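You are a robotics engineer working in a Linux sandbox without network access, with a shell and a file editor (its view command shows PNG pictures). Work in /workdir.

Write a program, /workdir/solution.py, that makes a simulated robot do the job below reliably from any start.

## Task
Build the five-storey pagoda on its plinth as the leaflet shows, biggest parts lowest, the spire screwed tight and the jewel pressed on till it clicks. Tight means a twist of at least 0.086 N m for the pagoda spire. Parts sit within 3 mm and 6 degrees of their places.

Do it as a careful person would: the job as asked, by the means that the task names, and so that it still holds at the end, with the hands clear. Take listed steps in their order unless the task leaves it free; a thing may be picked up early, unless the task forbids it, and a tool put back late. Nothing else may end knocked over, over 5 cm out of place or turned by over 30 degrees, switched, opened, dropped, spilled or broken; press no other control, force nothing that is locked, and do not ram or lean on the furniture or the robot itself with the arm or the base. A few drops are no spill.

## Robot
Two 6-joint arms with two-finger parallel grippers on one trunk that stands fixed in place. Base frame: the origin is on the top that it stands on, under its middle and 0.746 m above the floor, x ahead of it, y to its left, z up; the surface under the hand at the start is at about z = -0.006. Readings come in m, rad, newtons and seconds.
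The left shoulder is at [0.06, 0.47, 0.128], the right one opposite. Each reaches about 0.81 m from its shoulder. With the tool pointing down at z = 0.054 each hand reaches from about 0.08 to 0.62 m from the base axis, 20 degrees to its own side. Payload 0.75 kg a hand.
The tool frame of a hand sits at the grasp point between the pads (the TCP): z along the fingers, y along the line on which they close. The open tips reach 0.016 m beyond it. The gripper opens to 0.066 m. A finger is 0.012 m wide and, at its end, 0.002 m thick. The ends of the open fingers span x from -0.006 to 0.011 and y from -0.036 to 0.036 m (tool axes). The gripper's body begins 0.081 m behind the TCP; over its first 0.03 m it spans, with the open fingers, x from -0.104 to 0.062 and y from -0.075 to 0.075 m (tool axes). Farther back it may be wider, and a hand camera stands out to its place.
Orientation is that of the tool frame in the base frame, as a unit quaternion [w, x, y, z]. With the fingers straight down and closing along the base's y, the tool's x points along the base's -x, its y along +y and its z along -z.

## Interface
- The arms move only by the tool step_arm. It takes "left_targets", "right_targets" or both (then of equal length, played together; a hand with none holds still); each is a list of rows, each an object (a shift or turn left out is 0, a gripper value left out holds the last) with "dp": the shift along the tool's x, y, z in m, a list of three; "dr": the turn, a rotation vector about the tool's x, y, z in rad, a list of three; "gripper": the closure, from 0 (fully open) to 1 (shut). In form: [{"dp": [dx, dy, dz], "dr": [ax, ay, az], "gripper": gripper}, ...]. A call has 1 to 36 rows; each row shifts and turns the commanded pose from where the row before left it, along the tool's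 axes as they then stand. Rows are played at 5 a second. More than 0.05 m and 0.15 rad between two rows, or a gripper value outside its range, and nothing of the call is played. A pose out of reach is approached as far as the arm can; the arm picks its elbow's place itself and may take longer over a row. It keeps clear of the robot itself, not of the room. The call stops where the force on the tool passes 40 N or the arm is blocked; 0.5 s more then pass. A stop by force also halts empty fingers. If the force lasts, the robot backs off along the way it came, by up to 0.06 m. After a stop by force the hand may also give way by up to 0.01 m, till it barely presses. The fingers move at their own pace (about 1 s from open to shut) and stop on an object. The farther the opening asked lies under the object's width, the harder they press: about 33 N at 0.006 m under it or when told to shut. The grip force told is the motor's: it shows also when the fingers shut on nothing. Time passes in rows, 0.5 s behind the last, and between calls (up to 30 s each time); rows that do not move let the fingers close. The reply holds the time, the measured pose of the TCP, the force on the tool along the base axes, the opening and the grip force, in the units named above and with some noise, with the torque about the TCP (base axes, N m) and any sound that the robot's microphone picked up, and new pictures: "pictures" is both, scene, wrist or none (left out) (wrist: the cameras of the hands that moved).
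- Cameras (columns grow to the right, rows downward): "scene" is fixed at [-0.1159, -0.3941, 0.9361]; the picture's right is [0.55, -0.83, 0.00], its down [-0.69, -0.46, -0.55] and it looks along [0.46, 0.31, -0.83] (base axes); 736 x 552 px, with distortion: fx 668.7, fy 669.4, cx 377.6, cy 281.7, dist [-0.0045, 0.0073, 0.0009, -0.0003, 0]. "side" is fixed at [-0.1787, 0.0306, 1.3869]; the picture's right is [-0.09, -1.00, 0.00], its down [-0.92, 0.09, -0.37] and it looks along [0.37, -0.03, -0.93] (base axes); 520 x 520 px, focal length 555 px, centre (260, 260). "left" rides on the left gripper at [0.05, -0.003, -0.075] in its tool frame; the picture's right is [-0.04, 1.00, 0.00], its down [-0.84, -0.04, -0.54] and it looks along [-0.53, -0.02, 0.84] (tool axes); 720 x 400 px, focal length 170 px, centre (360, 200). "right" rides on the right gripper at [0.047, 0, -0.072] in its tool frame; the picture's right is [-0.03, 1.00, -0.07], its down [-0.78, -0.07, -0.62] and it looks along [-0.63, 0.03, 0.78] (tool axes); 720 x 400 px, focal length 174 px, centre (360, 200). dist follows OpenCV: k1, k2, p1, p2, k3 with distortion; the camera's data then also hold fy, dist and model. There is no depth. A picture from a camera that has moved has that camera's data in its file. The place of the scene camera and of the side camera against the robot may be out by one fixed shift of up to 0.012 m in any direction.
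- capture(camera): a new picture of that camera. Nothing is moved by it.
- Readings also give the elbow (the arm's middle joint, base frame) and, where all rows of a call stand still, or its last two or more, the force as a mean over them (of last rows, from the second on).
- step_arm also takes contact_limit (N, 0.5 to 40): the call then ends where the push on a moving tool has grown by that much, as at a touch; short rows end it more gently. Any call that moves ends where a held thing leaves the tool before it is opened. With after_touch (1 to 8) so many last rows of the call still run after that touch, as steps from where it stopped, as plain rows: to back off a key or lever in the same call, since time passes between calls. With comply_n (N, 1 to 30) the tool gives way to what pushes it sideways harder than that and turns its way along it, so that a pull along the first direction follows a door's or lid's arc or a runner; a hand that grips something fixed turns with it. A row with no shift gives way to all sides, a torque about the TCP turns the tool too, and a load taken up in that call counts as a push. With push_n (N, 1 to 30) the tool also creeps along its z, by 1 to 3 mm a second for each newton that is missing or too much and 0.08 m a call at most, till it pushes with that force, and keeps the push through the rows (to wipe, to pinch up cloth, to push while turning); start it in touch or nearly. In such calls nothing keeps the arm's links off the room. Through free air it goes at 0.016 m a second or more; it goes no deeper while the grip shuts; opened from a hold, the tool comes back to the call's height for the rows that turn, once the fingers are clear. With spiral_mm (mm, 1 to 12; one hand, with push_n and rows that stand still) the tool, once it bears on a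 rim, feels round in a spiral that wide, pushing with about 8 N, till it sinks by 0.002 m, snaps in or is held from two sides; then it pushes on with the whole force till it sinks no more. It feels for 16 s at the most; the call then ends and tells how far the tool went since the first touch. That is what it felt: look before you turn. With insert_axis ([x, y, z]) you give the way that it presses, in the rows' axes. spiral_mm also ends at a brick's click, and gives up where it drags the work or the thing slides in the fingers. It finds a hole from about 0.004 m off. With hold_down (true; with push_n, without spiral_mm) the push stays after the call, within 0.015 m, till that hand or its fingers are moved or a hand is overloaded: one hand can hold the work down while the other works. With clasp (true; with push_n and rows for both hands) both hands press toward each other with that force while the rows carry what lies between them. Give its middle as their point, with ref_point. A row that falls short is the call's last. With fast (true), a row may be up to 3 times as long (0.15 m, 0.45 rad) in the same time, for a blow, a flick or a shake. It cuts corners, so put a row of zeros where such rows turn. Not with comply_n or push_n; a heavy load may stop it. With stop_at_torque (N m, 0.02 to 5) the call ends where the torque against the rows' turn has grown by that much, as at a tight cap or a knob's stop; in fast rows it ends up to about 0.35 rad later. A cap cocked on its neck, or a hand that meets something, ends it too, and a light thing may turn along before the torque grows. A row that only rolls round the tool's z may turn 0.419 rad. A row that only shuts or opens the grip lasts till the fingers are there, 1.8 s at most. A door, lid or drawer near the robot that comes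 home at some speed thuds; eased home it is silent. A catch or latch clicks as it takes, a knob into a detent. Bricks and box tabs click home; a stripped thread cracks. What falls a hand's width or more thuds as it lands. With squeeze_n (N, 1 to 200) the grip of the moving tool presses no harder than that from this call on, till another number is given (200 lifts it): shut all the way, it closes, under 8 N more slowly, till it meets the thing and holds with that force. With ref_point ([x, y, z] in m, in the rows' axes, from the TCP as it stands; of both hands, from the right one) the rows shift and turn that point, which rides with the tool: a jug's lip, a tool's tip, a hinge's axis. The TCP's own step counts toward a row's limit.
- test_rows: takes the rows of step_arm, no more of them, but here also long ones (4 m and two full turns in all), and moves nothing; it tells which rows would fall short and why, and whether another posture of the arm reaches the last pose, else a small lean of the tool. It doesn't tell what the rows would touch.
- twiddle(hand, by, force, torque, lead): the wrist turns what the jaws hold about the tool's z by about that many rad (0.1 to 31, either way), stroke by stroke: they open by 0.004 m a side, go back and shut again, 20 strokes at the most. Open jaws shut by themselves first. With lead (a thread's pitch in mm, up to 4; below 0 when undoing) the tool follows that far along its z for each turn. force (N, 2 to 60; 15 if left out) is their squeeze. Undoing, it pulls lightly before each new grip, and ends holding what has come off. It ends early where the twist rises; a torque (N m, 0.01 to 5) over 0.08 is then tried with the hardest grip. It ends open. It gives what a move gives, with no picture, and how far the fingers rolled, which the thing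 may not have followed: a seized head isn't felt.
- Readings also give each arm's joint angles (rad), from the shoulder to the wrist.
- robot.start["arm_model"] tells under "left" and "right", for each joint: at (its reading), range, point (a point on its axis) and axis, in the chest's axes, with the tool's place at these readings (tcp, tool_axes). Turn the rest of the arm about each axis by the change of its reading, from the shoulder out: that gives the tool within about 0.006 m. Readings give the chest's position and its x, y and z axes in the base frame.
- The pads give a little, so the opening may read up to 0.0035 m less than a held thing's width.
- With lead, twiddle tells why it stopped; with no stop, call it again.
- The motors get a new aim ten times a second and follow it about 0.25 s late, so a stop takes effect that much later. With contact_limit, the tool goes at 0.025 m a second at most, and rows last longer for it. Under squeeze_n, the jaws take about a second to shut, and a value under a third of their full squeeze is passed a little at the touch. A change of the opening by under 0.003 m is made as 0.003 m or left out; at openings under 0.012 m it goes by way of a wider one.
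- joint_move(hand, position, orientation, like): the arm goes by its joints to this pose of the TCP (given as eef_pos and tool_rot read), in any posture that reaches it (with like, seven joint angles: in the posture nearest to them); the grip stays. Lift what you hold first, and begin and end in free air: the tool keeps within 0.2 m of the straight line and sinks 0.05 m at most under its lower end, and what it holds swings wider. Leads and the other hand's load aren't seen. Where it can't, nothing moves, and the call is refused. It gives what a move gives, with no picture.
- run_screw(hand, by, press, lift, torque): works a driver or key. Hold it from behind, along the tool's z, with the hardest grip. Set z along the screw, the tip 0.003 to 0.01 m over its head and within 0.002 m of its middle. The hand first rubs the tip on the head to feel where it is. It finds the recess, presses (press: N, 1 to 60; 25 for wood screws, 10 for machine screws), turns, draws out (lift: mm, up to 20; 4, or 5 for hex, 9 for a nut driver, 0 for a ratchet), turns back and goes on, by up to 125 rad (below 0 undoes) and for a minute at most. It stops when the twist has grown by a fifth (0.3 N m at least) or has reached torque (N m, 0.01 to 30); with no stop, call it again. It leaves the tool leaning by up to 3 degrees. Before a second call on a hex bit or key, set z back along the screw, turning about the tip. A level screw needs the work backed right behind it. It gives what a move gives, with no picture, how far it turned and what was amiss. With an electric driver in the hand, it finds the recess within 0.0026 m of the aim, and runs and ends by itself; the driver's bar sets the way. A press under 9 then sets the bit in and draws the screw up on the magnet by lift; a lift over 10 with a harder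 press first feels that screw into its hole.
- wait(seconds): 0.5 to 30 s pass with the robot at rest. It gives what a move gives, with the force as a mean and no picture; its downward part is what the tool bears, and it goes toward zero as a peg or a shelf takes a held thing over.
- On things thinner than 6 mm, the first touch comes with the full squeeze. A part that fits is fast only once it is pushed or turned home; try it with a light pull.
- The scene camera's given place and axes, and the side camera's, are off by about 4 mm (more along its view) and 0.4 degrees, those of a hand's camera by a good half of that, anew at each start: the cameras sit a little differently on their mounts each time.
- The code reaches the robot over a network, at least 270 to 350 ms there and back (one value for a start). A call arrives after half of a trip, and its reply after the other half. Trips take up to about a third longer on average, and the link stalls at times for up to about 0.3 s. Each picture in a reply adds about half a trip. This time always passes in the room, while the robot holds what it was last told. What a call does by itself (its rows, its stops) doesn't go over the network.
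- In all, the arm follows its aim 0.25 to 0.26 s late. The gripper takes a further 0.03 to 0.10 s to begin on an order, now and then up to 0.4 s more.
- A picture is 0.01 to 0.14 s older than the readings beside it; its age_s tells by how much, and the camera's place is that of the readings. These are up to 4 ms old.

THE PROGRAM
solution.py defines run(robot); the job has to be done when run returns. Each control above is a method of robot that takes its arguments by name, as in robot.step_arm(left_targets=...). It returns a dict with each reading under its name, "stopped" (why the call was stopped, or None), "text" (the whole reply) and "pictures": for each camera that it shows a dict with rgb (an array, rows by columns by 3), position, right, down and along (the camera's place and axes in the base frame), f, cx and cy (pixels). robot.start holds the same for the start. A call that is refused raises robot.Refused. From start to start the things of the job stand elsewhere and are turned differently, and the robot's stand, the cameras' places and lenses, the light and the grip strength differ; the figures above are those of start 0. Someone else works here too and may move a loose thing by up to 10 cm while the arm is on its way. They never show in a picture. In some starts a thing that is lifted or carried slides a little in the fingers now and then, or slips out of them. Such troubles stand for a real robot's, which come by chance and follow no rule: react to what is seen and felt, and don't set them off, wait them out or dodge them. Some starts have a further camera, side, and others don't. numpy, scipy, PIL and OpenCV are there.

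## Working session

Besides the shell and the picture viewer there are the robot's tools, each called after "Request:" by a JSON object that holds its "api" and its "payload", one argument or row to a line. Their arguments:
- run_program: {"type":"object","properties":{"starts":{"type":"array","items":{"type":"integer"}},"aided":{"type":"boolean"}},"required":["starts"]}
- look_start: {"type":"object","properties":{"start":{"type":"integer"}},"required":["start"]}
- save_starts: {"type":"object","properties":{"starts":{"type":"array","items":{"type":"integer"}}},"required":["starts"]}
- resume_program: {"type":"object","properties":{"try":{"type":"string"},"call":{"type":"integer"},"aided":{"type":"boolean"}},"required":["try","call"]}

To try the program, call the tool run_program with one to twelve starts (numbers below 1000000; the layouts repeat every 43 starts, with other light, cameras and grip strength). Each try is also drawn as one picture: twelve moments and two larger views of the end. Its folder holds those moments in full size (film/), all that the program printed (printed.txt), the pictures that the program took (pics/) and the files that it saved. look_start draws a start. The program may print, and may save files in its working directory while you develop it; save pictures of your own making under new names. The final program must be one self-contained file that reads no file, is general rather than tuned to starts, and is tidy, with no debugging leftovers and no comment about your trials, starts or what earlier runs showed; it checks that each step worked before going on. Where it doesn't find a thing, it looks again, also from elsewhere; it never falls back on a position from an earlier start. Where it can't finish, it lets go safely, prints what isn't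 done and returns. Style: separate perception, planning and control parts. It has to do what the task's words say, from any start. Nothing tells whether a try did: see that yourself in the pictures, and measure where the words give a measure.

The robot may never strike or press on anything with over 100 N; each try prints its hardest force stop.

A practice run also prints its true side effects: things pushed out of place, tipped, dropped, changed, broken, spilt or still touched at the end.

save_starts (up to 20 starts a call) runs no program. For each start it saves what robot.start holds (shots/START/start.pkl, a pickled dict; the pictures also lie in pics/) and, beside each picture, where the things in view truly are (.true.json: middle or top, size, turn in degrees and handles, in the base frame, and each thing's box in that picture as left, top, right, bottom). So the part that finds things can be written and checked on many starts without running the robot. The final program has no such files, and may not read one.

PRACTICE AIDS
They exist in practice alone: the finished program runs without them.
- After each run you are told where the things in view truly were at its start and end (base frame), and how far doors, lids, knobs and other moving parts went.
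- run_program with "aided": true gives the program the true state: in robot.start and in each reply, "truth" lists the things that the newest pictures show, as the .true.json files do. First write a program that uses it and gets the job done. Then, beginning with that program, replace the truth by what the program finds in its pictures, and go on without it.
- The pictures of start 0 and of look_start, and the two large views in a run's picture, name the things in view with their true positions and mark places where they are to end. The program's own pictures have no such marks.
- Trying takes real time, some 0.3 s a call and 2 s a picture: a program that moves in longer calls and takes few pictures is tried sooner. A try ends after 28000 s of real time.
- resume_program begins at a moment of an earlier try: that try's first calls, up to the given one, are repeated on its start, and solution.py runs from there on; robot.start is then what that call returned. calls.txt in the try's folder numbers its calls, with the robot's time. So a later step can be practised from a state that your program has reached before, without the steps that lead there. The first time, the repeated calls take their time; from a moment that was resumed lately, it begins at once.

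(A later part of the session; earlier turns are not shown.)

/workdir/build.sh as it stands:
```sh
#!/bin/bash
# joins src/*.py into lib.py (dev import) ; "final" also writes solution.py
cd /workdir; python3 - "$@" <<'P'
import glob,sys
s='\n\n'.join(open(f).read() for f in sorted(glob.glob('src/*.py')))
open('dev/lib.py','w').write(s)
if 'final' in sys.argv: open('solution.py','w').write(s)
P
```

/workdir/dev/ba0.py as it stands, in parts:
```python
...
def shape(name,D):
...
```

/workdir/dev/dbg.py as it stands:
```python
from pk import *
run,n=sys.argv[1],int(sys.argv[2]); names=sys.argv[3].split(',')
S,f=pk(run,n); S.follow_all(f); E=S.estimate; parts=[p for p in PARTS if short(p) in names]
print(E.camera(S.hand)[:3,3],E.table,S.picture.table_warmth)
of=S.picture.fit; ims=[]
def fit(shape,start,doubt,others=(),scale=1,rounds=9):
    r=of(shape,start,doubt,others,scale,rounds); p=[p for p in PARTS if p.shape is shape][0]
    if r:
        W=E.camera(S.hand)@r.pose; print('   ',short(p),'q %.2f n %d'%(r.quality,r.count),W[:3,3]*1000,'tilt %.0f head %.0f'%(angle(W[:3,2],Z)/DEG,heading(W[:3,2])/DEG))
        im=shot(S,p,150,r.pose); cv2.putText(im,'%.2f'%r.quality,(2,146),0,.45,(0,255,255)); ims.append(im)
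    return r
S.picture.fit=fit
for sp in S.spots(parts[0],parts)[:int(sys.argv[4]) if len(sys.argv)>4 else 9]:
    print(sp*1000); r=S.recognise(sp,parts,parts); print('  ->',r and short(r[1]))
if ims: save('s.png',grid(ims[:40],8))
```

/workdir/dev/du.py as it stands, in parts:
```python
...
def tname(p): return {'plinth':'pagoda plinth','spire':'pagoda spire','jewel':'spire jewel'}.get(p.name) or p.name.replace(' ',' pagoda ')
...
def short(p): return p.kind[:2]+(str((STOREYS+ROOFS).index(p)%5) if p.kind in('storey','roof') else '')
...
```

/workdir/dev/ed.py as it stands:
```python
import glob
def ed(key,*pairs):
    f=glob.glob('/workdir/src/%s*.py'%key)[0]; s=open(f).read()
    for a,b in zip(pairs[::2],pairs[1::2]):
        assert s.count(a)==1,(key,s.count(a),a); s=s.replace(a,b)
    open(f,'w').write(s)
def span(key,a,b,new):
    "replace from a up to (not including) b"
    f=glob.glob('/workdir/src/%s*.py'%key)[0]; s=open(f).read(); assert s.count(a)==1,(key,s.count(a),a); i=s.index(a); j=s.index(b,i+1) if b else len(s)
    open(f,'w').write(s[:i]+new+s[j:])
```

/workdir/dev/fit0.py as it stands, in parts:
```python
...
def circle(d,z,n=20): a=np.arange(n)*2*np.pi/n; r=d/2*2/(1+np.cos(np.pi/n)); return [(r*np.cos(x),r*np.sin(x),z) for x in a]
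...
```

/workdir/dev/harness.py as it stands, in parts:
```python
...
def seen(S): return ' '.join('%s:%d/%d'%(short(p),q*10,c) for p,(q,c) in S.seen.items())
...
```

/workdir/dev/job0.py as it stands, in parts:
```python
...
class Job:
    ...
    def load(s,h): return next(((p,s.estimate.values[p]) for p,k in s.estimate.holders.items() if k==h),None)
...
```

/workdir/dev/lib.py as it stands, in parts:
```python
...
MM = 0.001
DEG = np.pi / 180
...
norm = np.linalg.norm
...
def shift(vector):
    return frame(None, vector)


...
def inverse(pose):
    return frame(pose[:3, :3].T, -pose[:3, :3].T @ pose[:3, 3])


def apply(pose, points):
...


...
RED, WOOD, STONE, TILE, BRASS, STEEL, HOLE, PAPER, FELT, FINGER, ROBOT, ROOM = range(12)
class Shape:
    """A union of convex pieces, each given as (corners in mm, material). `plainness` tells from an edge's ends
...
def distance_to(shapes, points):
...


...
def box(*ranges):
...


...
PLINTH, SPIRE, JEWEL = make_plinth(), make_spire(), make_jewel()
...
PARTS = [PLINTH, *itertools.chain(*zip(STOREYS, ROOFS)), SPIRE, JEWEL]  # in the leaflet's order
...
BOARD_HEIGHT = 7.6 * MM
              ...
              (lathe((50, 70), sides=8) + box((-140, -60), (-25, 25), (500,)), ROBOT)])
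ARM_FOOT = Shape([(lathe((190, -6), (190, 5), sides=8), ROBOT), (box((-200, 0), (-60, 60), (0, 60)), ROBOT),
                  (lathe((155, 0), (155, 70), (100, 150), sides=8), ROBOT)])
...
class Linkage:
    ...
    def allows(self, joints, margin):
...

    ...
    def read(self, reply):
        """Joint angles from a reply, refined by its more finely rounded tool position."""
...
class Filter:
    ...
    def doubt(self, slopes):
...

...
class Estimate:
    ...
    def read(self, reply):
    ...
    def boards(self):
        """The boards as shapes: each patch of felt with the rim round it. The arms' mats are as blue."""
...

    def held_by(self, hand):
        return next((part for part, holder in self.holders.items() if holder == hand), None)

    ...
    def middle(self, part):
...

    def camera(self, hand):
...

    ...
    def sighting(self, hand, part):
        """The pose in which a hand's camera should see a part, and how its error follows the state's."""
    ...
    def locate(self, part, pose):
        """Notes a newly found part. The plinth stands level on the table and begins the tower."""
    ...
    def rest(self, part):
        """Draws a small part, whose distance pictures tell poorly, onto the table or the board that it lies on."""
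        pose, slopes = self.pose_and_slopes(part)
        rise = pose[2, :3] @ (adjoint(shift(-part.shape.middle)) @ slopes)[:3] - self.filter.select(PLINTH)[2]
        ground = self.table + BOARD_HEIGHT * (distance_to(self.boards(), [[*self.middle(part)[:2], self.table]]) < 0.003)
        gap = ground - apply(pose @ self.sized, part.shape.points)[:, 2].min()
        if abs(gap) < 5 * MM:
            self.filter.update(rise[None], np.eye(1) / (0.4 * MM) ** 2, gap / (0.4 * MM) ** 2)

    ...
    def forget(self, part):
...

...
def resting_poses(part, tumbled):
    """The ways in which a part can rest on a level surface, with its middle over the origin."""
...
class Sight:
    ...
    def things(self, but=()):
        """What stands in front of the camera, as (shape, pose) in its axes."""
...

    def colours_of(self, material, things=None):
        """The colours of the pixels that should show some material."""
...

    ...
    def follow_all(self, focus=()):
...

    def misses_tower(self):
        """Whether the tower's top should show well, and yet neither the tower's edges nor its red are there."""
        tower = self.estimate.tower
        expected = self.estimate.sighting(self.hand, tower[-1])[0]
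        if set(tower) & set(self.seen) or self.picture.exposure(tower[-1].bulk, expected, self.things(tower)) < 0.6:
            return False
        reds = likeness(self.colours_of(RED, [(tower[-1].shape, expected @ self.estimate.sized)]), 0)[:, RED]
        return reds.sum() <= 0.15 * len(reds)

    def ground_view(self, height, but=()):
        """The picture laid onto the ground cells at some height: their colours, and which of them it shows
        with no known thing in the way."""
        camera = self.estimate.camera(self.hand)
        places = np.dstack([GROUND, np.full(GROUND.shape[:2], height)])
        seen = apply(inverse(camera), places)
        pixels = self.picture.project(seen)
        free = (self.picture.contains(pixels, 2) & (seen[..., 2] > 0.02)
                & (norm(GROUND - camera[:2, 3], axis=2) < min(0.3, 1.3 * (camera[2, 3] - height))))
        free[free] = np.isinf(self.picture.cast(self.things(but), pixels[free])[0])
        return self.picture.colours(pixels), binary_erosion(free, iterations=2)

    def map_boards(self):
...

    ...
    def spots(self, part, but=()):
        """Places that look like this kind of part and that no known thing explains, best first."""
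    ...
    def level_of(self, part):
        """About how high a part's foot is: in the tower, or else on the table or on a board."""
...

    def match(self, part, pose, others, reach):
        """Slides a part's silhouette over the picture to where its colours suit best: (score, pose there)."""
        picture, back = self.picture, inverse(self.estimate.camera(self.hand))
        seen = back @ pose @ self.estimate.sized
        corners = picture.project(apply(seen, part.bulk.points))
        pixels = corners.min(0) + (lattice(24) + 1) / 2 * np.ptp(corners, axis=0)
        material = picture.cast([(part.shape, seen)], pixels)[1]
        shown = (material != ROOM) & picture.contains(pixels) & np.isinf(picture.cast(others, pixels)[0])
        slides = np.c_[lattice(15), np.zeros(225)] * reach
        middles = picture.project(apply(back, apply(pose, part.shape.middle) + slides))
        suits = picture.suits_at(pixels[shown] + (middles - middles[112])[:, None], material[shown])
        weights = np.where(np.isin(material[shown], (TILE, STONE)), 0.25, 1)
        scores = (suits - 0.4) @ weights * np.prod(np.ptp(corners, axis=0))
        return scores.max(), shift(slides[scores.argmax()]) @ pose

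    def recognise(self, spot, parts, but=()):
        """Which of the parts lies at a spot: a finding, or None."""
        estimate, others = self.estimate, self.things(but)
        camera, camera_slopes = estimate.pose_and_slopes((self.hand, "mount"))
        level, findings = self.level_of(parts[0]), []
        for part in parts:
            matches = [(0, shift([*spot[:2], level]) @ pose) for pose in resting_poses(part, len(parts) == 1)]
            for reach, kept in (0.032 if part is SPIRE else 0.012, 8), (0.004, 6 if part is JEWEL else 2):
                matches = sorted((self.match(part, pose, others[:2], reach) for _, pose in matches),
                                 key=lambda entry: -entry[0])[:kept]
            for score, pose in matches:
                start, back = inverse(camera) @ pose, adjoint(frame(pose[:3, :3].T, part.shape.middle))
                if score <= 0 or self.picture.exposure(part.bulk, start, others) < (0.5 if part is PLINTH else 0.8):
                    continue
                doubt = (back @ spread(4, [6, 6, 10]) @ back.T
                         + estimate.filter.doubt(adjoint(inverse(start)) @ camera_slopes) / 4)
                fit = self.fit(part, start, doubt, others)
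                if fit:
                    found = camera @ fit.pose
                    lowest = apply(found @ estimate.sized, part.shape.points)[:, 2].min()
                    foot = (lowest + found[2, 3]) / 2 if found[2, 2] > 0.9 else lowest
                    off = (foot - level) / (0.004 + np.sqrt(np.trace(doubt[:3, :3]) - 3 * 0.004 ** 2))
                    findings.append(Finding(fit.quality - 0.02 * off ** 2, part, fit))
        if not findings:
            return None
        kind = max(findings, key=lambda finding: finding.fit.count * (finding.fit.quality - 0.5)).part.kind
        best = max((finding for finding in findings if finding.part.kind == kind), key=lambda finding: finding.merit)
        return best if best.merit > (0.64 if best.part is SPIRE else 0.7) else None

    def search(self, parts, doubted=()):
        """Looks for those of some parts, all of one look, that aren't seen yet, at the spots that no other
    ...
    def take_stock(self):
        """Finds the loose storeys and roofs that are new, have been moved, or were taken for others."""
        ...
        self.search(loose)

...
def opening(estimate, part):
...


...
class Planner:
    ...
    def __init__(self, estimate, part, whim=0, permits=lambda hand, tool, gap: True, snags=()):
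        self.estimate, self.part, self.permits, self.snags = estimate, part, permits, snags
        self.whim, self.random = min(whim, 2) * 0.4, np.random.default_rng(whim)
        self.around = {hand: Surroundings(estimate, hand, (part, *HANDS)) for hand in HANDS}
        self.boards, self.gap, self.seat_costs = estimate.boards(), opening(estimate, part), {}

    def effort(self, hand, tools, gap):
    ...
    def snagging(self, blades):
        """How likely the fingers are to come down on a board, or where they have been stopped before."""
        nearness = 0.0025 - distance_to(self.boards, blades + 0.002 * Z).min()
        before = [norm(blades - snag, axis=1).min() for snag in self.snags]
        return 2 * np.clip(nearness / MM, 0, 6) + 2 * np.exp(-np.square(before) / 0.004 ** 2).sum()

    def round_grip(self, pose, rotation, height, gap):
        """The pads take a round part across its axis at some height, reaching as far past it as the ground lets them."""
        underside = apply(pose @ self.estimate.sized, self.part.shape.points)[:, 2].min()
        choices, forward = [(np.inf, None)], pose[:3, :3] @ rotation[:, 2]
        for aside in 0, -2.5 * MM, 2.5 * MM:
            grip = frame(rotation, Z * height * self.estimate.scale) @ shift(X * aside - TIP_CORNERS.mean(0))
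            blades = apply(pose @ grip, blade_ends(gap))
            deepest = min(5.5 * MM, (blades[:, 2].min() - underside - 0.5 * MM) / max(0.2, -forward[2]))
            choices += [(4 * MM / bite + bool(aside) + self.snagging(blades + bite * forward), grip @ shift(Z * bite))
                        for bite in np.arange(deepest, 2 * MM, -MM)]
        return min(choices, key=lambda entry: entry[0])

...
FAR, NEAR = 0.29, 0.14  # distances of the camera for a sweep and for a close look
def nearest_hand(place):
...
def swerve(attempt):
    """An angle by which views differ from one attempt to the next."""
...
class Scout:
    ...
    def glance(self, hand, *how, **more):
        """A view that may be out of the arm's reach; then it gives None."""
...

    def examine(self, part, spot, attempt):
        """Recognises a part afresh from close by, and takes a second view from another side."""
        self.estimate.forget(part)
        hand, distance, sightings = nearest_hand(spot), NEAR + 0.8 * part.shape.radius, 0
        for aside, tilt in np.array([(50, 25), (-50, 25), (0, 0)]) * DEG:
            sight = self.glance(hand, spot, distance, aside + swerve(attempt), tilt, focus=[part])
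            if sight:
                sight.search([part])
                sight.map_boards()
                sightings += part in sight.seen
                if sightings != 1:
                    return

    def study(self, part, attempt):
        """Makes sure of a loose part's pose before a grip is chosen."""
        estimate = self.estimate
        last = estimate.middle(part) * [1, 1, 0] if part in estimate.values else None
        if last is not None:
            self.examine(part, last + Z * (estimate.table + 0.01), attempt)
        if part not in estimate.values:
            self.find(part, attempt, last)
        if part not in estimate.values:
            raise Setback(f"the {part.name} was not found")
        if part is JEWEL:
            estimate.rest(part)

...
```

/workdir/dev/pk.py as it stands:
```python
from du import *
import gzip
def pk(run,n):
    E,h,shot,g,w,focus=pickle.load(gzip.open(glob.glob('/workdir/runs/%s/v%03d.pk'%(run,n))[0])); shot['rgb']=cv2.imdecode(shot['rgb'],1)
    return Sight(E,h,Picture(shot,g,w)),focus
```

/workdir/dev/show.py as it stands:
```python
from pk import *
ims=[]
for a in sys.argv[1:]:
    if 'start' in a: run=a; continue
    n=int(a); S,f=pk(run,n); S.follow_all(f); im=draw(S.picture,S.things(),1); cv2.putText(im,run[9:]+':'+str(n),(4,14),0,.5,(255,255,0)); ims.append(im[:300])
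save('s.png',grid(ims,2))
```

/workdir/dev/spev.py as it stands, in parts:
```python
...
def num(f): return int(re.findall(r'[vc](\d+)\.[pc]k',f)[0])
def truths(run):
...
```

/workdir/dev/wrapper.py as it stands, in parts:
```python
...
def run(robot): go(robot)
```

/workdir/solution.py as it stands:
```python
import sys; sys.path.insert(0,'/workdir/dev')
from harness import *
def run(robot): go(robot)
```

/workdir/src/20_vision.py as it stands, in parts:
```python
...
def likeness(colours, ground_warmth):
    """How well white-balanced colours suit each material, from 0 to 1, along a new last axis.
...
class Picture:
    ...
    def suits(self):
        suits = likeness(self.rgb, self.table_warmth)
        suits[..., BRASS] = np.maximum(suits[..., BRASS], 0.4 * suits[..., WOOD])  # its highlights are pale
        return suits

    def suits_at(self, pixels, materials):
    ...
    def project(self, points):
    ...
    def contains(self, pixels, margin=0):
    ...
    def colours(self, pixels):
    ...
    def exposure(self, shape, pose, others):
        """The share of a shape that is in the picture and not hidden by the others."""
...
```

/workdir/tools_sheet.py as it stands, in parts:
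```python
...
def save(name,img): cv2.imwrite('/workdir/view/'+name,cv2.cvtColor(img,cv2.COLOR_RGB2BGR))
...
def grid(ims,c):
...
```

View /workdir/view/s.png

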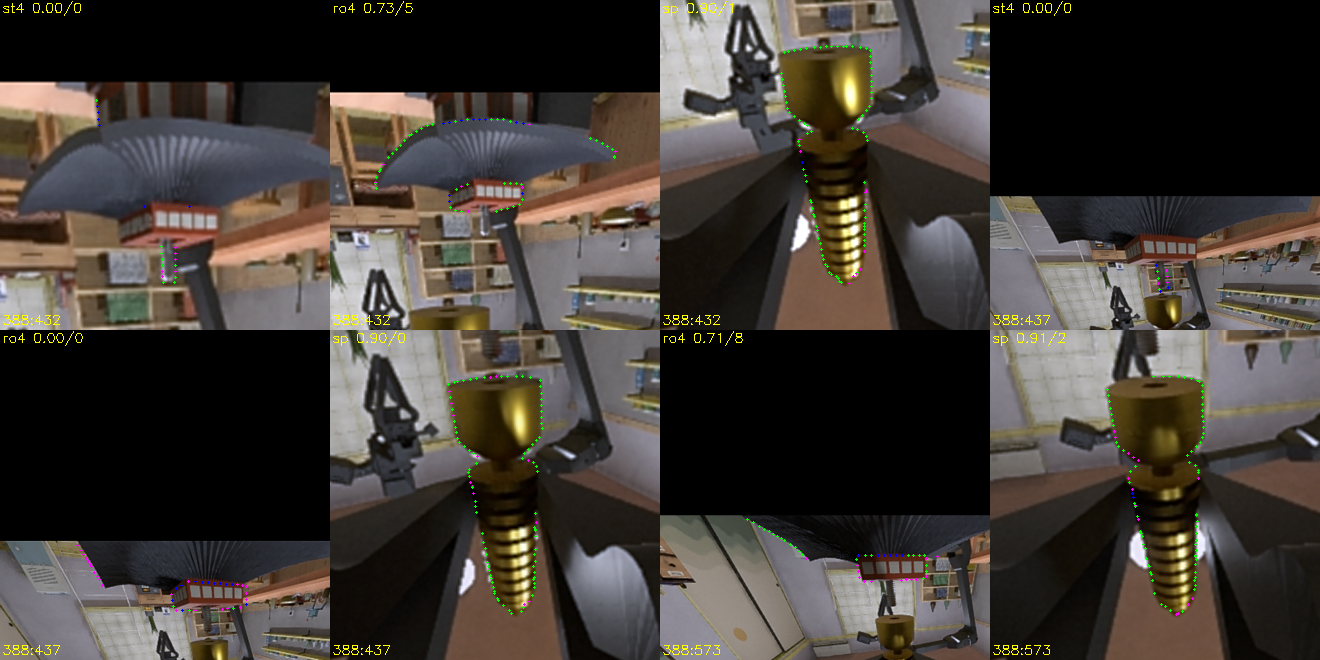

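View /workdir/view/s2.png

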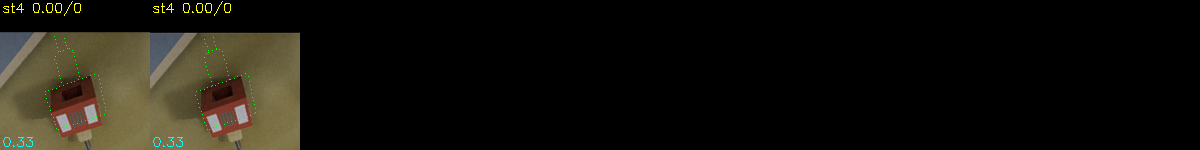

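```bash
cd /workdir && awk '$1>=585 && $1<=606' runs/046_start388/say.txt | grep -v "search | not$" | cut -c1-150 | head -30; cd dev; cat lows.py; for r in ../runs/03[789]* ../runs/046*; do echo -n "$(basename $r) "; awk '/STEP put the spire/{f=1} /STEP screw/{f=0} f&&/ pick /{printf "%s %s ", $4,$5}' $r/say.txt; python3 lows.py spire $(basename $r) | cut -d' ' -f2- | cut -c1-120; done
```

```text
585 settle [-0.2 -0.1  0.6 -2.8 -1.6 -2.1] b -1.9
591 lower [-0.5 -0.4 -5.7 -0.8 -1.6 -2.8] b -2.0
592 lower [-0.6 -0.7 -2.5 -7.3  9.6 -4.8] b -0.5
595 look r ro4:8/15 sp:7/2 | sp[-1.9  0.9 -1.6] 1/0
595 STEP screw the spire tight 0 t 1325.6
595 strokes ('left', array([  30.  ,    4.83,  -60.17, -125.17]))
599 look l ro4:6/16 ro3:9/0 ro2:10/0 ro1:10/0 ro0:9/0 pl:9/1 sp:9/1 | sp[-1.4 -1.4 -0.6] 0/0
601 settle [-0.7  0.9  0.9  0.6 -0.5 -1.7] b -4.6
604 stroke [-130.] 0.06 False
605 look l ro4:8/4 ro3:9/2 ro2:8/0 sp:8/1 ro0:8/0 |
605 watch [-1. -1. -2. -2. -4.] [0, 0, 0, 0, 0, -2, -2, -1, -4, -4] (87.0, 175.0, [0.222, 0.291]) h 1.9
606 settle [-0.2  1.2 -0.7  1.9 -0.   1.4] b -5.4
import glob,sys,re
what=sys.argv[1]
for d in sys.argv[2:]:
  for run in sorted(glob.glob('/workdir/runs/'+d)):
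    try: L=open(run+'/say.txt').read().split('\n')
    except OSError: continue
    step='';held=False;out=[]
    for l in L:
        if ' STEP ' in l:
            step=l;held=False
        if what not in step or 'put the' not in step: continue
        if ' held ' in l: held=True; out.append('|')
        if held and ' look ' in l: out.append('/')
        if held and ' lower ' in l:
            v=l.split('[')[1].split(']')[0].split(); b=float(l.split(' b ')[1]); out.append('%.1f%s'%(-float(v[2]),'*' if b>1.8 else ''))
        if 'PRINT' in l and held: out.append('<'+l[-22:]+'>')
    print(run.split('/')[-1],re.sub(r'(/ )+','/',' '.join(out)))
037_start47 
037_start48 'right', -45, 'right', 75, | <ed out of the fingers.> | /7.3 2.4 /
037_start51 'right', -45, | /4.6 3.0 /
037_start54 'right', -45, | /5.5 4.5* /
037_start65 'right', 82, 'right', 75, | -2.7* | /11.8* /11.5* /11.9* /7.0 3.2 /
037_start72 'right', 60, | /7.1 2.8 /
037_start76 'right', -45, | /6.4 3.1 /
037_start80 'right', -45, | /5.7 3.2 /
037_start81 'right', -90, | /5.8 4.1* /
037_start82 'right', -45, | /3.9 3.9* /
038_start44 'right', 90, | /7.5 2.4 /
038_start48 'right', -60, | /7.1 2.7 /
038_start51 'right', -90, 'right', -75, | /5.8 2.2 /
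038_start59 'right', -75, | /5.7 1.9 /
038_start63 'right', 60, | /6.4 2.8* /
038_start64 'right', -90, | /7.3 3.0 /
038_start68 'right', -75, | /8.0 2.8 /
038_start69 'right', 75, | /7.2 2.5 /
038_start70 'right', -90, | /4.3 2.4 /
038_start74 'right', 96, 'right', 75, | -4.1* | /8.0 2.9 /
038_start79 'right', 75, | /6.0 2.8 /
038_start84 'right', 90, 'right', 75, 'right', 90, | /<r is not where it was.> | /<r is not where it was.> | /5.9 2.9 /
039_start101 'right', 75, | /11.6* /11.5* /11.8* /7.2 2.7 /
039_start103 'right', -60, | /7.1 3.6* /
039_start105 'right', -75, | /6.8 4.2 /
039_start109 'right', -90, 'right', -90, 'right', 80, 'right', -45, | <ed out of the fingers.> | /6.8 4.0* /
039_start143 'right', 75, | /6.8 3.0 /
039_start86 'right', -60, | /6.6 3.1 /
039_start92 'right', -45, | /14.4* /5.7 5.5* /4.8 4.9* /12.6* /6.2 4.2* /
039_start93 'right', -90, | /5.8 3.1 /
039_start95 'right', -45, | /6.3 3.1 /
039_start96 'right', 75, 'left', 139, 'right', -45, 'right', 75, 'left', 90, | <ed out of the fingers.> | -2.6* | /6.6 4.7* /6.1 4.8* /6.8 4.8* /6.4 5.1* /6.5 5.2* /5.9 5.3* /6.0 5.5* /13.9* <he sp
039_start98 'right', -45, | /7.9 3.3* /
039_start99 'right', -90, | /6.7 2.7 /
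046_start315 'right', 75, | /6.7 3.0 /
046_start329 'right', -90, | /6.7 2.3 /
046_start349 'right', -60, | /6.8 2.4 /
046_start350 'right', -60, | /7.1 3.9* /
046_start352 'right', -45, | /6.3 3.2* /
046_start353 'right', -45, | /5.5 3.1 /
046_start370 'right', 75, | /11.9* /12.0* /11.9* /6.8 3.1 /
046_start379 'right', -45, | /6.8 5.1* /
046_start384 'right', -75, | /6.6 2.7 /
046_start388 'right', 90, 'right', 90, 'right', 90, | /10.2* /10.2* /10.0* /9.9* /9.9* /9.8* /9.9* /9.7* <he spire didn't go on.> | /11.4* /5.7 2.5 /
046_start391 'right', 75, | /5.9 2.6 /
046_start399 'right', -45, | /7.3 3.1* /
```

```bash
cd /workdir && awk '$1>=578 && $1<=604' runs/046_start329/say.txt | grep -v "search | not$" | cut -c1-150 | head -30;  awk '$1>=712 && $1<=766' runs/046_start370/say.txt | cut -c1-150; cd dev; python3 show.py 046_start329 586 046_start370 $(grep look ../runs/046_start370/say.txt | awk '$1>700 && $1<745{print $1}' | tail -5)
```

```text
580 look r je:8/1 | je[-4.9 -3.8 -2.8] 90/90
580 held [ 0.6 -0.2 -0.2  6.9 -3.1 -1.5] gap -0.7
583 look r ro4:8/1 sp:8/2 je:8/0 | je[-5.3 -3.5 -3.8] 1/1 sp[-3.  -1.9 -4.9] 1/0
585 settle [ 0.   0.4 -0.6 -2.8 -2.4 -4.3] b -0.4
586 look r je:6/1 | je[-4.6 -4.  -3.2] 0/0
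586 PRINT Trying to put the jewel on: the tower is not where it was.
586 STEP free the hands t 1466.1
594 lower [-1.1 -0.9  2.5 -9.2 -3.2  1.8] b 12.7
596 STEP put the jewel on 1 t 1495.4
599 look r sp:7/3 | sp[-3.  -2.3 -4.9] 1/0
601 look r sp:8/1 | sp[-3.  -2.4 -4.9] 1/0
603 look r pl:7/1 ro1:6/2 sp:9/0 |  UNSEEN
603 search je[-4.5 -4.1 -2.3] 95/90 | not
712 look r ro4:9/1 sp:9/0 je:9/0 | je[ 8.  -0.6 -2.5] 1/0
712 STEP press the jewel till it clicks 0 t 1779.1
716 look l ro4:9/8 ro0:10/0 pl:10/0 sp:8/0 je:10/0 | sp[ 7.8 -0.9 -3.2] 0/0
722 settle [-0.  -0.4  1.2 -2.1  3.8  2.9] b -2.6
726 lower [-0.   0.3 -1.   9.6  7.9  1.7] b 3.9
727 press [ 0.4  0.2 -0.9  6.4 -6.6 -1.4] 6.6 
728 press [ 0.6 -0.9 -0.8 -1.5 -3.4 -2.8] 9.3 
729 press [ 0.8 -1.3 -0.8 -6.   0.3  0.3] 10.1 
730 press [ 0.5 -0.6 -0.6 -0.7  8.6  5. ] 13.7 
731 press [ 0.1 -0.1 -0.2 -2.  -5.7 -1.5] 15.6 
732 press [-0.2  0.2  0.1  0.6  0.7 -1.8] 19.2 
733 press [-0.3  0.3 -0.1  0.2 -2.5 -2.8] 19.8 
734 press [ 0.6 -0.1  0.  -0.6 -4.3  2. ] 23.0 
735 press [ 0.5 -0.3  0.1 -1.5 -0.9  2.6] 25.0 
736 press [-0.1 -0.4  0.4 -0.7  3.6  1.7] 28.8 
737 press [-0.2  0.   0.3  4.   1.5  0.7] 34.0 
739 STEP press the jewel till it clicks 1 t 1828.3
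742 look l ro4:9/1 sp:9/0 je:8/1 | je[ 7.8 -1.4 -2.8] 0/0
745 look l ro4:9/2 ro0:10/0 pl:9/0 sp:9/0 je:9/0 | sp[ 7.6 -0.7 -3.2] 0/0
749 settle [-0.4  0.1  0.3  7.6  2.4 -1.3] b -0.5
754 lower [-0.1  0.4 -0.9 15.6  8.6 -0.2] b 2.0
755 press [ 0.2  0.2 -0.5  7.2 -4.2 -5.3] 6.5 
756 press [ 0.5 -0.2 -0.2  2.6  2.  -0.6] 10.2 
757 press [ 0.6 -0.3 -0.1 -0.4 -4.1 -3.2] 13.0 
758 press [ 1.4 -0.2 -0.2  0.5  3.4  4.6] 14.9 
759 press [ 1.2 -0.3 -0.  -2.5 -0.9  2.4] 15.7 
760 press [ 0.6 -0.3  1.  -4.7  3.2  2.2] 20.1 snap
762 STEP inspect the pagoda 0 t 1876.2
765 look l ro4:9/0 sp:9/0 je:8/1 | je[ 7.7 -0.9 -2.2] 0/0
765 inspect [-1.  1.  1.  0.  1.] [0, -1, 0, 2, 2, 1, 2, 0, 2, 1] (-107.0, -175.0, [0.223, 0.293]) h 0.2
765 STEP clear the hands left t 1886.8
766 PRINT The pagoda is built.
```

View /workdir/view/s.png

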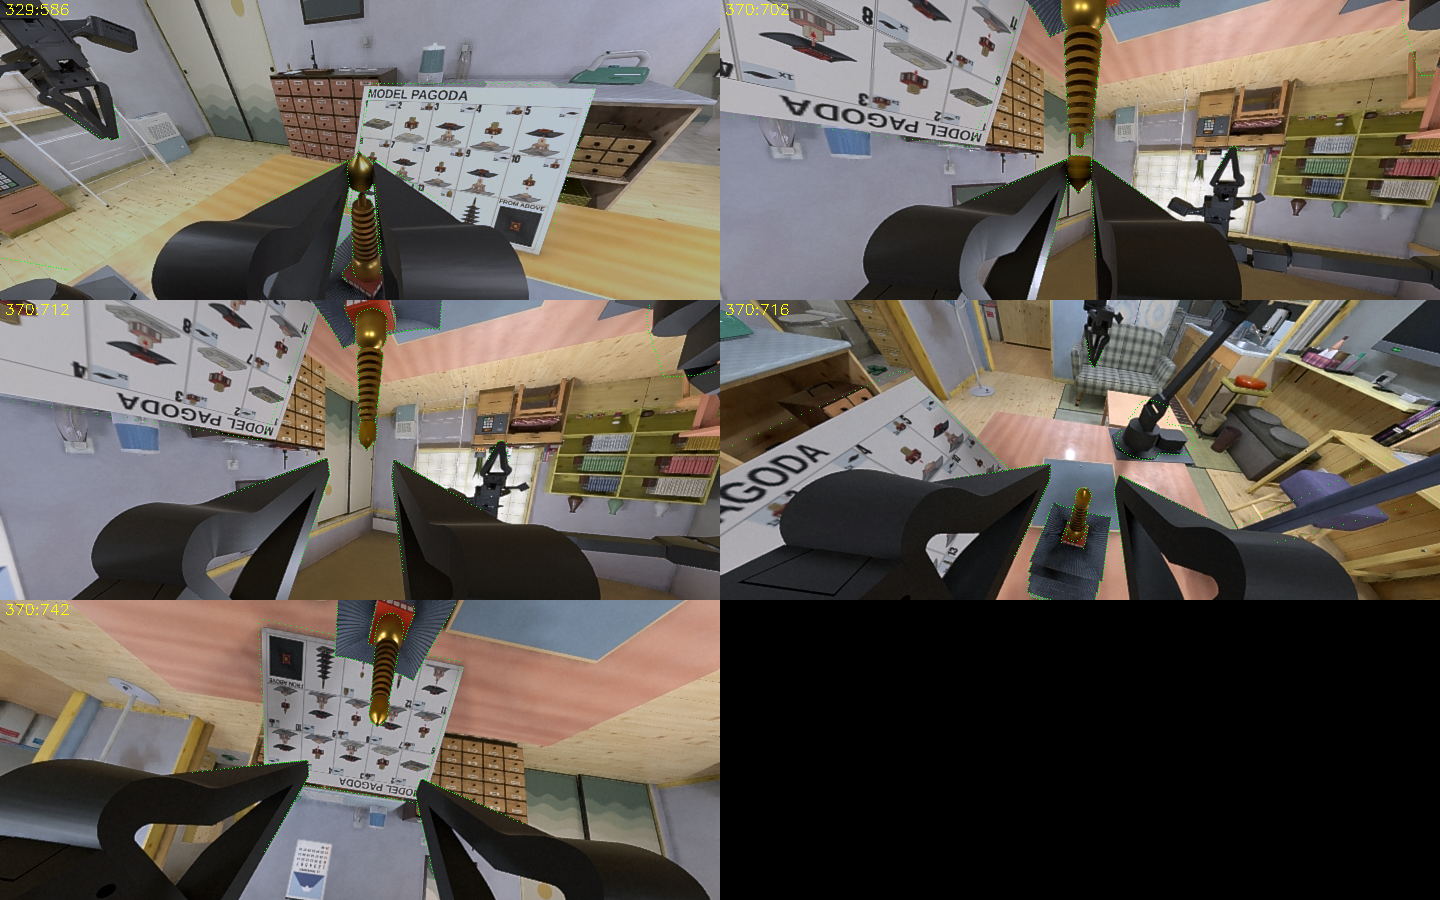

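```bash
cd /workdir/dev; cat > ortho.py <<'E'
from pk import *
ims=[]; H=float(sys.argv[1])
for a in sys.argv[2:]:
    if 'start' in a: run=a; continue
    n=int(a); S,f=pk(run,n); S.follow_all(f); E=S.estimate; foot=E.links['right'].foot
    g=np.moveaxis(np.mgrid[.16:-.06:-.0005,.16:-.06:-.0005],0,-1)+foot[:2]
    P=np.dstack([g,np.full(g.shape[:2],E.table+H*MM)]); px=S.picture.project(apply(inverse(E.camera(S.hand)),P))
    im=(255*(S.picture.colours(px).clip(0,255)/255)**.55).astype(np.uint8)*S.picture.contains(px)[...,None].astype(np.uint8)
    im[::40,::4]=im[::4,::40]=(0,255,255); cv2.circle(im,(320,320),4,(255,0,0),-1)
    cv2.putText(im,run[9:]+':'+str(n),(4,14),0,.5,(255,0,0)); ims.append(im); print(foot,E.table,E.camera(S.hand)[:3,3]-foot*[1,1,0],E.values['right','base'][:3]*1000)
save('s.png',grid(ims,3))
E
python3 ortho.py 10 046_start349 621 623 874 987 993 995
```

```text
[ 0.06 -0.47  0.08] 0.0024086049563977778 [0.13 0.13 0.14] [ 5.94  3.8  -0.73]
[ 0.06 -0.47  0.08] 0.002401519115720359 [0.03 0.09 0.16] [ 5.93  3.84 -0.79]
[ 0.06 -0.47  0.08] 0.0025699299123969773 [0.11 0.02 0.16] [ 5.77  3.78 -0.92]
[ 0.06 -0.47  0.08] 0.0023390401679245078 [-0.03  0.12  0.25] [ 5.61  3.92 -1.1 ]
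[ 0.06 -0.47  0.08] 0.002354807451711479 [0.04 0.1  0.15] [ 5.63  3.96 -1.12]
[ 0.06 -0.47  0.08] 0.0023454190940576224 [-0.04  0.17  0.14] [ 5.61  3.95 -1.19]
```

View /workdir/view/s.png

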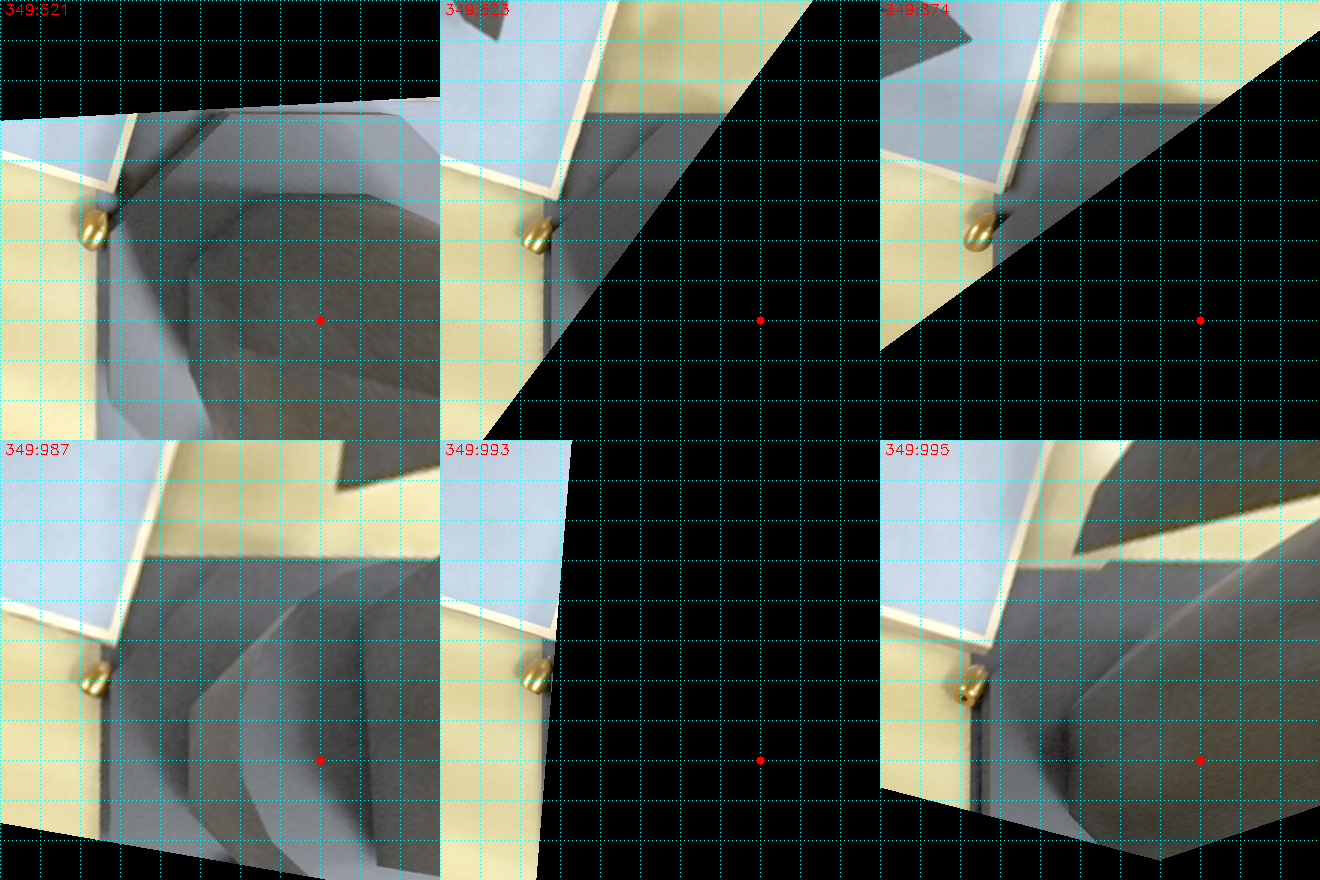

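```bash
cd /workdir/dev && python3 - <<'E'
from ed import *
ed('10','''ARM_FOOT = Shape(''','''FOOT_PLATE = np.array(box((-100, 100), (-42, 42), (-20, 6)) + box((-42, 42), (-100, 100), (-20, 6)))
ARM_FOOT = Shape(''')
ed('30','''    def held_by(self, hand):''','''    def plates(self):
        """The plates that the arms stand on, as shapes."""
        return [Shape([(FOOT_PLATE + (link.foot + self.values[hand, "base"][:3]) * [1, 1, 0] / MM, ROBOT)])
                for hand, link in self.links.items()]

    def held_by(self, hand):''',
'''        ground = self.table + BOARD_HEIGHT * (distance_to(self.boards(), [[*self.middle(part)[:2], self.table]]) < 0.003)
        gap = ground - apply(pose @ self.sized, part.shape.points)[:, 2].min()
        if abs(gap) < 5 * MM:
''','''        on_board = distance_to(self.boards(), [[*self.middle(part)[:2], self.table]]) < 0.003
        gap = self.table + BOARD_HEIGHT * on_board - apply(pose @ self.sized, part.shape.points)[:, 2].min()
        if abs(gap) < max(5 * MM, 3 * np.sqrt(self.filter.doubt(rise))):
''')
ed('45','''        self.boards, self.gap, self.seat_costs = estimate.boards(), opening(estimate, part), {}
''','''        self.boards, self.plates = estimate.boards(), estimate.plates()
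        self.gap, self.seat_costs = opening(estimate, part), {}
''','''        """How likely the fingers are to come down on a board, or where they have been stopped before."""
        nearness = 0.0025 - distance_to(self.boards, blades + 0.002 * Z).min()
''','''        """How likely the fingers are to come down on a board or a plate, or where they have been stopped before."""
        nearness = 0.0025 - distance_to(self.boards + self.plates, blades + 0.002 * Z).min()
''','''reaching as far past it as the ground lets them."""''','''reaching as far past it as the ground allows."""''')
span('35','    def misses_tower(self):','    def ground_view','''    def misses_tower(self):
        """Whether the tower's top should show well, and yet neither the tower's edges nor its colour are there."""
        tower, top = self.estimate.tower, self.estimate.tower[-1]
        expected, material = self.estimate.sighting(self.hand, top)[0], BRASS if top.round else RED
        if set(tower) & set(self.seen) or self.picture.exposure(top.bulk, expected, self.things(tower)) < 0.6:
            return False
        colours = self.colours_of(material, [(top.shape, expected @ self.estimate.sized)])
        return likeness(colours, self.picture.table_warmth)[:, material].sum() <= 0.15 * len(colours)

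''')
ed('35','''(0.004, 6 if part is JEWEL else 2):''','''(0.004, 6 if alone else 2):''',
'''        level, findings = self.level_of(parts[0]), []
''','''        level, alone, findings = self.level_of(parts[0]), len(parts) == 1, []
''','''resting_poses(part, len(parts) == 1)]''','''resting_poses(part, alone)]''')
span('60','    def examine(self, part, spot, attempt):','    def study','''    def examine(self, part, spot, attempt):
        """Recognises a part afresh from close by and from two sides. Gives up once nothing like it shows there."""
        self.estimate.forget(part)
        hand, distance, sightings = nearest_hand(spot), NEAR + 0.8 * part.shape.radius, 0
        for aside, tilt in np.array([(50, 25), (-50, 25), (0, 0)]) * DEG:
            sight = self.glance(hand, spot, distance, aside + swerve(attempt), tilt, focus=[part])
            if sight:
                sight.search([part])
                sight.map_boards()
                sightings += part in sight.seen
                if sightings > 1 or not (sightings or any(norm(best - spot) < 0.03 for best in sight.spots(part)[:1])):
                    return

''')
E
cd .. && ./build.sh && awk 'length>120{print FILENAME": "FNR}' src/*.py; cd dev; python3 dbg.py 046_start391 413 st4; python3 dbg.py 046_start391 417 st4; python3 - <<'E'
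from pk import *
S,f=pk('046_start329',586); S.follow_all(f); print(S.seen.values(), [p.name for p in S.seen], S.misses_tower()); S.seen={}; print(S.misses_tower())
E=S.estimate
for dx,dy in (0,.02),(0,-.02),(.03,0),(-.03,0),(0,.05),(.05,.05):
    S,f=pk('046_start329',583); E=S.estimate
    for p in E.tower: E.values[p]=shift([dx,dy,0])@E.values[p]
    print(dx,dy,S.misses_tower())
E
```

```text
[ 0.22 -0.29  0.15] 4.12586780377406e-05 0.45126914978027344
[ 168.  -248.    24.6]
    st4 q 0.33 n 336 [ 159.65 -248.67   34.58] tilt 121 head -24
    st4 q 0.33 n 336 [ 159.64 -248.18   33.27] tilt 120 head -24
    st4 q 0.33 n 282 [ 159.43 -247.94   32.74] tilt 120 head -24
    st4 q 0.18 n 363 [ 160.27 -245.94   15.49] tilt 88 head -24
    st4 q 0.10 n 342 [ 159.11 -249.37   27.1 ] tilt 117 head -1
    st4 q 0.09 n 336 [ 164.7  -242.35   33.47] tilt 124 head -63
  -> None
[ 0.23 -0.3   0.17] 4.901435465126702e-05 0.45126914978027344
[ 168.   -250.     24.61]
    st4 q 0.34 n 308 [ 161.14 -246.48   24.95] tilt 114 head -24
    st4 q 0.35 n 285 [ 162.37 -248.72   30.45] tilt 116 head -25
    st4 q 0.29 n 302 [ 161.73 -249.18   32.68] tilt 121 head -25
    st4 q 0.16 n 257 [ 160.89 -249.59   30.84] tilt 119 head -14
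    st4 q 0.25 n 280 [ 159.51 -246.57   34.72] tilt 125 head 10
    st4 q 0.12 n 308 [ 165.04 -245.67   30.23] tilt 119 head -49
  -> None
dict_values([(np.float64(0.7774288128307794), np.float64(0.9555715939102654)), (np.float64(0.8005608020451992), np.float64(2.2007068844743918))]) ['spire', 'jewel'] False
False
0 0.02 False
0 -0.02 False
0.03 0 False
-0.03 0 True
0 0.05 False
0.05 0.05 False
```

```bash
cd /workdir/dev && python3 - <<'E'
from ed import *
old=open('src_040/35_sight.py').read(); i=old.index('    def misses_tower(self):'); j=old.index('    def ground_view')
span('35','    def misses_tower(self):','    def ground_view',old[i:j])
ed('35','''(0.004, 6 if alone else 2):''','''(0.004, 6 if part is JEWEL else 2):''',
'''        level, alone, findings = self.level_of(parts[0]), len(parts) == 1, []
''','''        level, findings = self.level_of(parts[0]), []
''','''resting_poses(part, alone)]''','''resting_poses(part, len(parts) == 1)]''')
ed('20','''  # its highlights are pale
''','''  # its highlights are pale
        suits[..., RED] = np.maximum(suits[..., RED], 0.45 * suits[..., PAPER])  # its windows are white
''')
E
cd .. && ./build.sh; cd dev; python3 dbg.py 046_start391 413 st4; python3 dbg.py 046_start391 417 st4;  python3 dbg.py 046_start391 62 st0; cp ../view/s.png ../view/s2.png; python3 dbg.py 046_start391 64 st0; python3 qv.py 046_start391 60:st0 62:st0 64:st0 72:st0
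```

```text
[ 0.22 -0.29  0.15] 4.12586780377406e-05 0.45126914978027344
[ 168.  -248.    24.6]
    st4 q 0.33 n 336 [ 159.39 -248.95   34.92] tilt 122 head -25
    st4 q 0.39 n 252 [ 159.14 -248.14   32.92] tilt 121 head -24
  -> None
[ 0.23 -0.3   0.17] 4.901435465126702e-05 0.45126914978027344
[ 168.   -250.     24.61]
    st4 q 0.34 n 308 [ 161.14 -246.48   24.95] tilt 114 head -24
    st4 q 0.35 n 310 [ 162.19 -248.43   29.65] tilt 116 head -25
  -> None
[ 0.13 -0.33  0.16] -0.0003812858634304114 0.45126914978027344
[ 158.   -250.     24.18]
    st0 q 0.25 n 357 [ 138.43 -248.69    2.95] tilt 13 head 102
    st0 q 0.22 n 366 [ 137.52 -246.72    3.16] tilt 13 head 95
  -> None
[ 186.   -334.     24.18]
  -> None
[ 0.2  -0.3   0.19] -0.000498261323643662 0.45126914978027344
[ 166.   -248.     24.06]
    st0 q 0.04 n 330 [ 171.06 -240.59   29.95] tilt 91 head -123
    st0 q 0.20 n 387 [ 163.77 -236.79   27.06] tilt 89 head -118
  -> None
[ 166.   -310.     24.06]
  -> None
```

View /workdir/view/s.png

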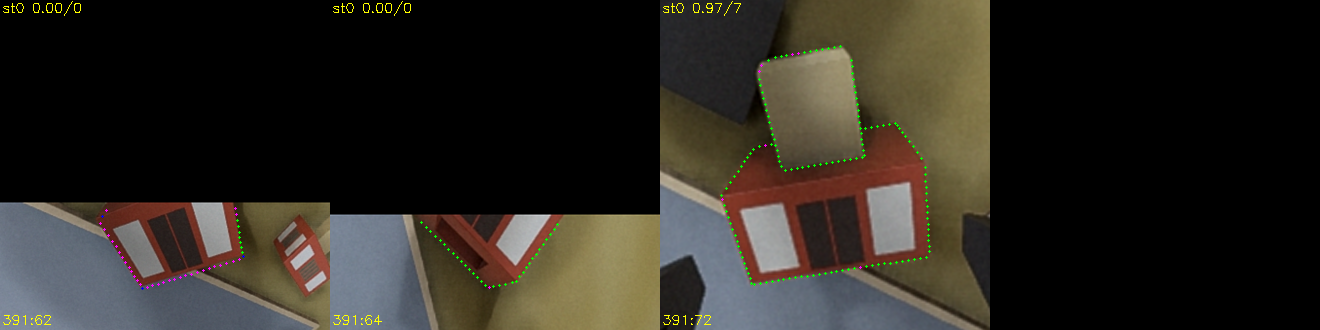

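```bash
cd /workdir/dev && python3 - <<'E'
from ed import *
ed('35','''np.isin(material[shown], (TILE, STONE))''','''np.isin(material[shown], (TILE, STONE if part is PLINTH else WOOD))''')
ed('60','''                sightings += part in sight.seen
                if sightings > 1 or not (sightings or any(norm(best - spot) < 0.03 for best in sight.spots(part)[:1])):
''','''                if part in sight.seen:
                    sightings, spot = sightings + 1, self.estimate.middle(part)
                if sightings > 1 or not (sightings or any(norm(best - spot) < 0.03 for best in sight.spots(part)[:1])):
''')
E
cd .. && ./build.sh; cd dev; python3 dbg.py 046_start391 413 st4; python3 dbg.py 046_start391 417 st4
cat > reg.py <<'E'
import sys,os
if os.environ.get('OLD'):
    os.environ['OMP_NUM_THREADS']=os.environ['OPENBLAS_NUM_THREADS']='1'
    import lib_old; sys.modules['lib']=lib_old
from spev import *
tot=Counter()
for d in sys.argv[1:]:
    for run in sorted(glob.glob('/workdir/runs/'+d)):
        run=os.path.basename(run); TT=truths(run); T=TT[0][1]
        for f in sorted(glob.glob('/workdir/runs/%s/v*.pk'%run),key=num):
            n=num(f)
            if n>TT[1][0]: break
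            S,focus=pk(run,n); E=S.estimate
            if PLINTH not in E.values or S.picture.table_warmth==0.5 or E.camera(S.hand)[2,3]<.24 or S.hand=='left': continue
            for p in PARTS[1:]: E.forget(p)
            S.follow_all(); S.take_stock(); S.search([SPIRE])
            if SPIRE in E.values: S.search([JEWEL])
            for p in PARTS[1:]:
                if p in S.seen and tname(p) in T:
                    ok=norm(E.middle(p)-T[tname(p)]['centre'])<.025; tot[p.kind,bool(ok)]+=1
                    if not ok: print(run,n,short(p),(E.middle(p)*1000).round(),np.round(S.seen[p],2))
print(sorted(tot.items()))
E
(OLD=1 timeout 560 python3 reg.py '046*' '038*' > /tmp/old.txt 2>&1 &) ; time timeout 560 python3 reg.py '046*' '038*'; sleep 5; cat /tmp/old.txt
```

```text
[ 0.22 -0.29  0.15] 4.12586780377406e-05 0.45126914978027344
[ 168.  -248.    24.6]
    st4 q 0.42 n 339 [ 160.22 -243.08    8.97] tilt 7 head -95
    st4 q 0.42 n 336 [ 160.81 -243.     10.01] tilt 8 head -97
    st4 q 0.41 n 348 [ 160.3  -243.1     8.62] tilt 7 head -101
    st4 q 0.44 n 348 [ 160.63 -243.36    9.52] tilt 7 head -100
  -> None
[ 0.23 -0.3   0.17] 4.901435465126702e-05 0.45126914978027344
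[ 168.   -250.     24.61]
    st4 q 0.47 n 299 [ 161.23 -243.44    8.3 ] tilt 6 head -123
    st4 q 0.47 n 294 [ 161.78 -243.34    9.54] tilt 8 head -116
    st4 q 0.52 n 296 [ 160.75 -245.43    9.29] tilt 1 head -140
    st4 q 0.50 n 300 [ 161.63 -243.77    9.45] tilt 6 head -118
  -> None
real	10m29.655s
user	9m0.048s
sys	0m5.231s
```

```bash
cd /workdir/dev && python3 - <<'E'
from ed import *
ed('35','''np.isin(material[shown], (TILE, STONE if part is PLINTH else WOOD))''','''np.isin(material[shown], (TILE, STONE))''')
ed('20','''        suits[..., RED] = np.maximum(suits[..., RED], 0.45 * suits[..., PAPER])  # its windows are white
''','')
s=open('reg.py').read()
s=s.replace("for p in PARTS[1:]: E.forget(p)","E0=pickle.load(gzip.open('/workdir/runs/%s/c%03d.ck'%(run,TT[1][0])))[1][0].body.estimate\n            for p in PARTS[1:-2]:\n                if p not in E.values and p in E0.values: E.locate(p,E0.values[p])\n            for p in PARTS[-2:]: E.forget(p)").replace("S.follow_all(); S.take_stock(); S.search([SPIRE])","S.search([SPIRE])\n            if SPIRE not in E.values and SPIRE in E0.values: E.locate(SPIRE,E0.values[SPIRE])").replace("np.round(S.seen[p],2))","np.round(S.seen[p],2),flush=True)")
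open('reg.py','w').write(s)
E
cd .. && ./build.sh; cd dev; (OLD=1 timeout 540 python3 reg.py '046*' '038*' > /tmp/old.txt 2>&1 &) ; time timeout 540 python3 reg.py '046*' '038*'; echo OLD; cat /tmp/old.txt
```

```text
046_start349 33 je [ 420. -281.   13.] [0.8 0. ]
046_start399 29 je [ 248. -166.    6.] [0.8  0.01]
038_start48 29 sp [  98. -347.   38.] [0.73 0.02]
038_start63 31 sp [ 302. -352.    4.] [0.71 0.  ]
038_start63 35 je [ 315. -371.    9.] [0.74 0.09]
038_start64 29 sp [  57. -313.   24.] [0.7  0.06]
038_start74 34 je [ 580. -293.    7.] [0.71 0.02]
038_start74 113 je [ 500. -133.    6.] [0.75 0.  ]
[(('jewel', False), 5), (('jewel', True), 41), (('spire', False), 3), (('spire', True), 43)]
OLD
046_start349 33 je [ 420. -281.   13.] [0.79 0.  ]
046_start399 29 je [ 248. -166.    6.] [0.78 0.02]
038_start63 31 sp [ 276. -345.   26.] [0.75 0.04]
038_start63 35 je [ 315. -371.   10.] [0.71 0.1 ]
038_start64 29 sp [  57. -313.   25.] [0.74 0.04]
real	1m44.237s
user	1m34.136s
sys	0m3.202s
```

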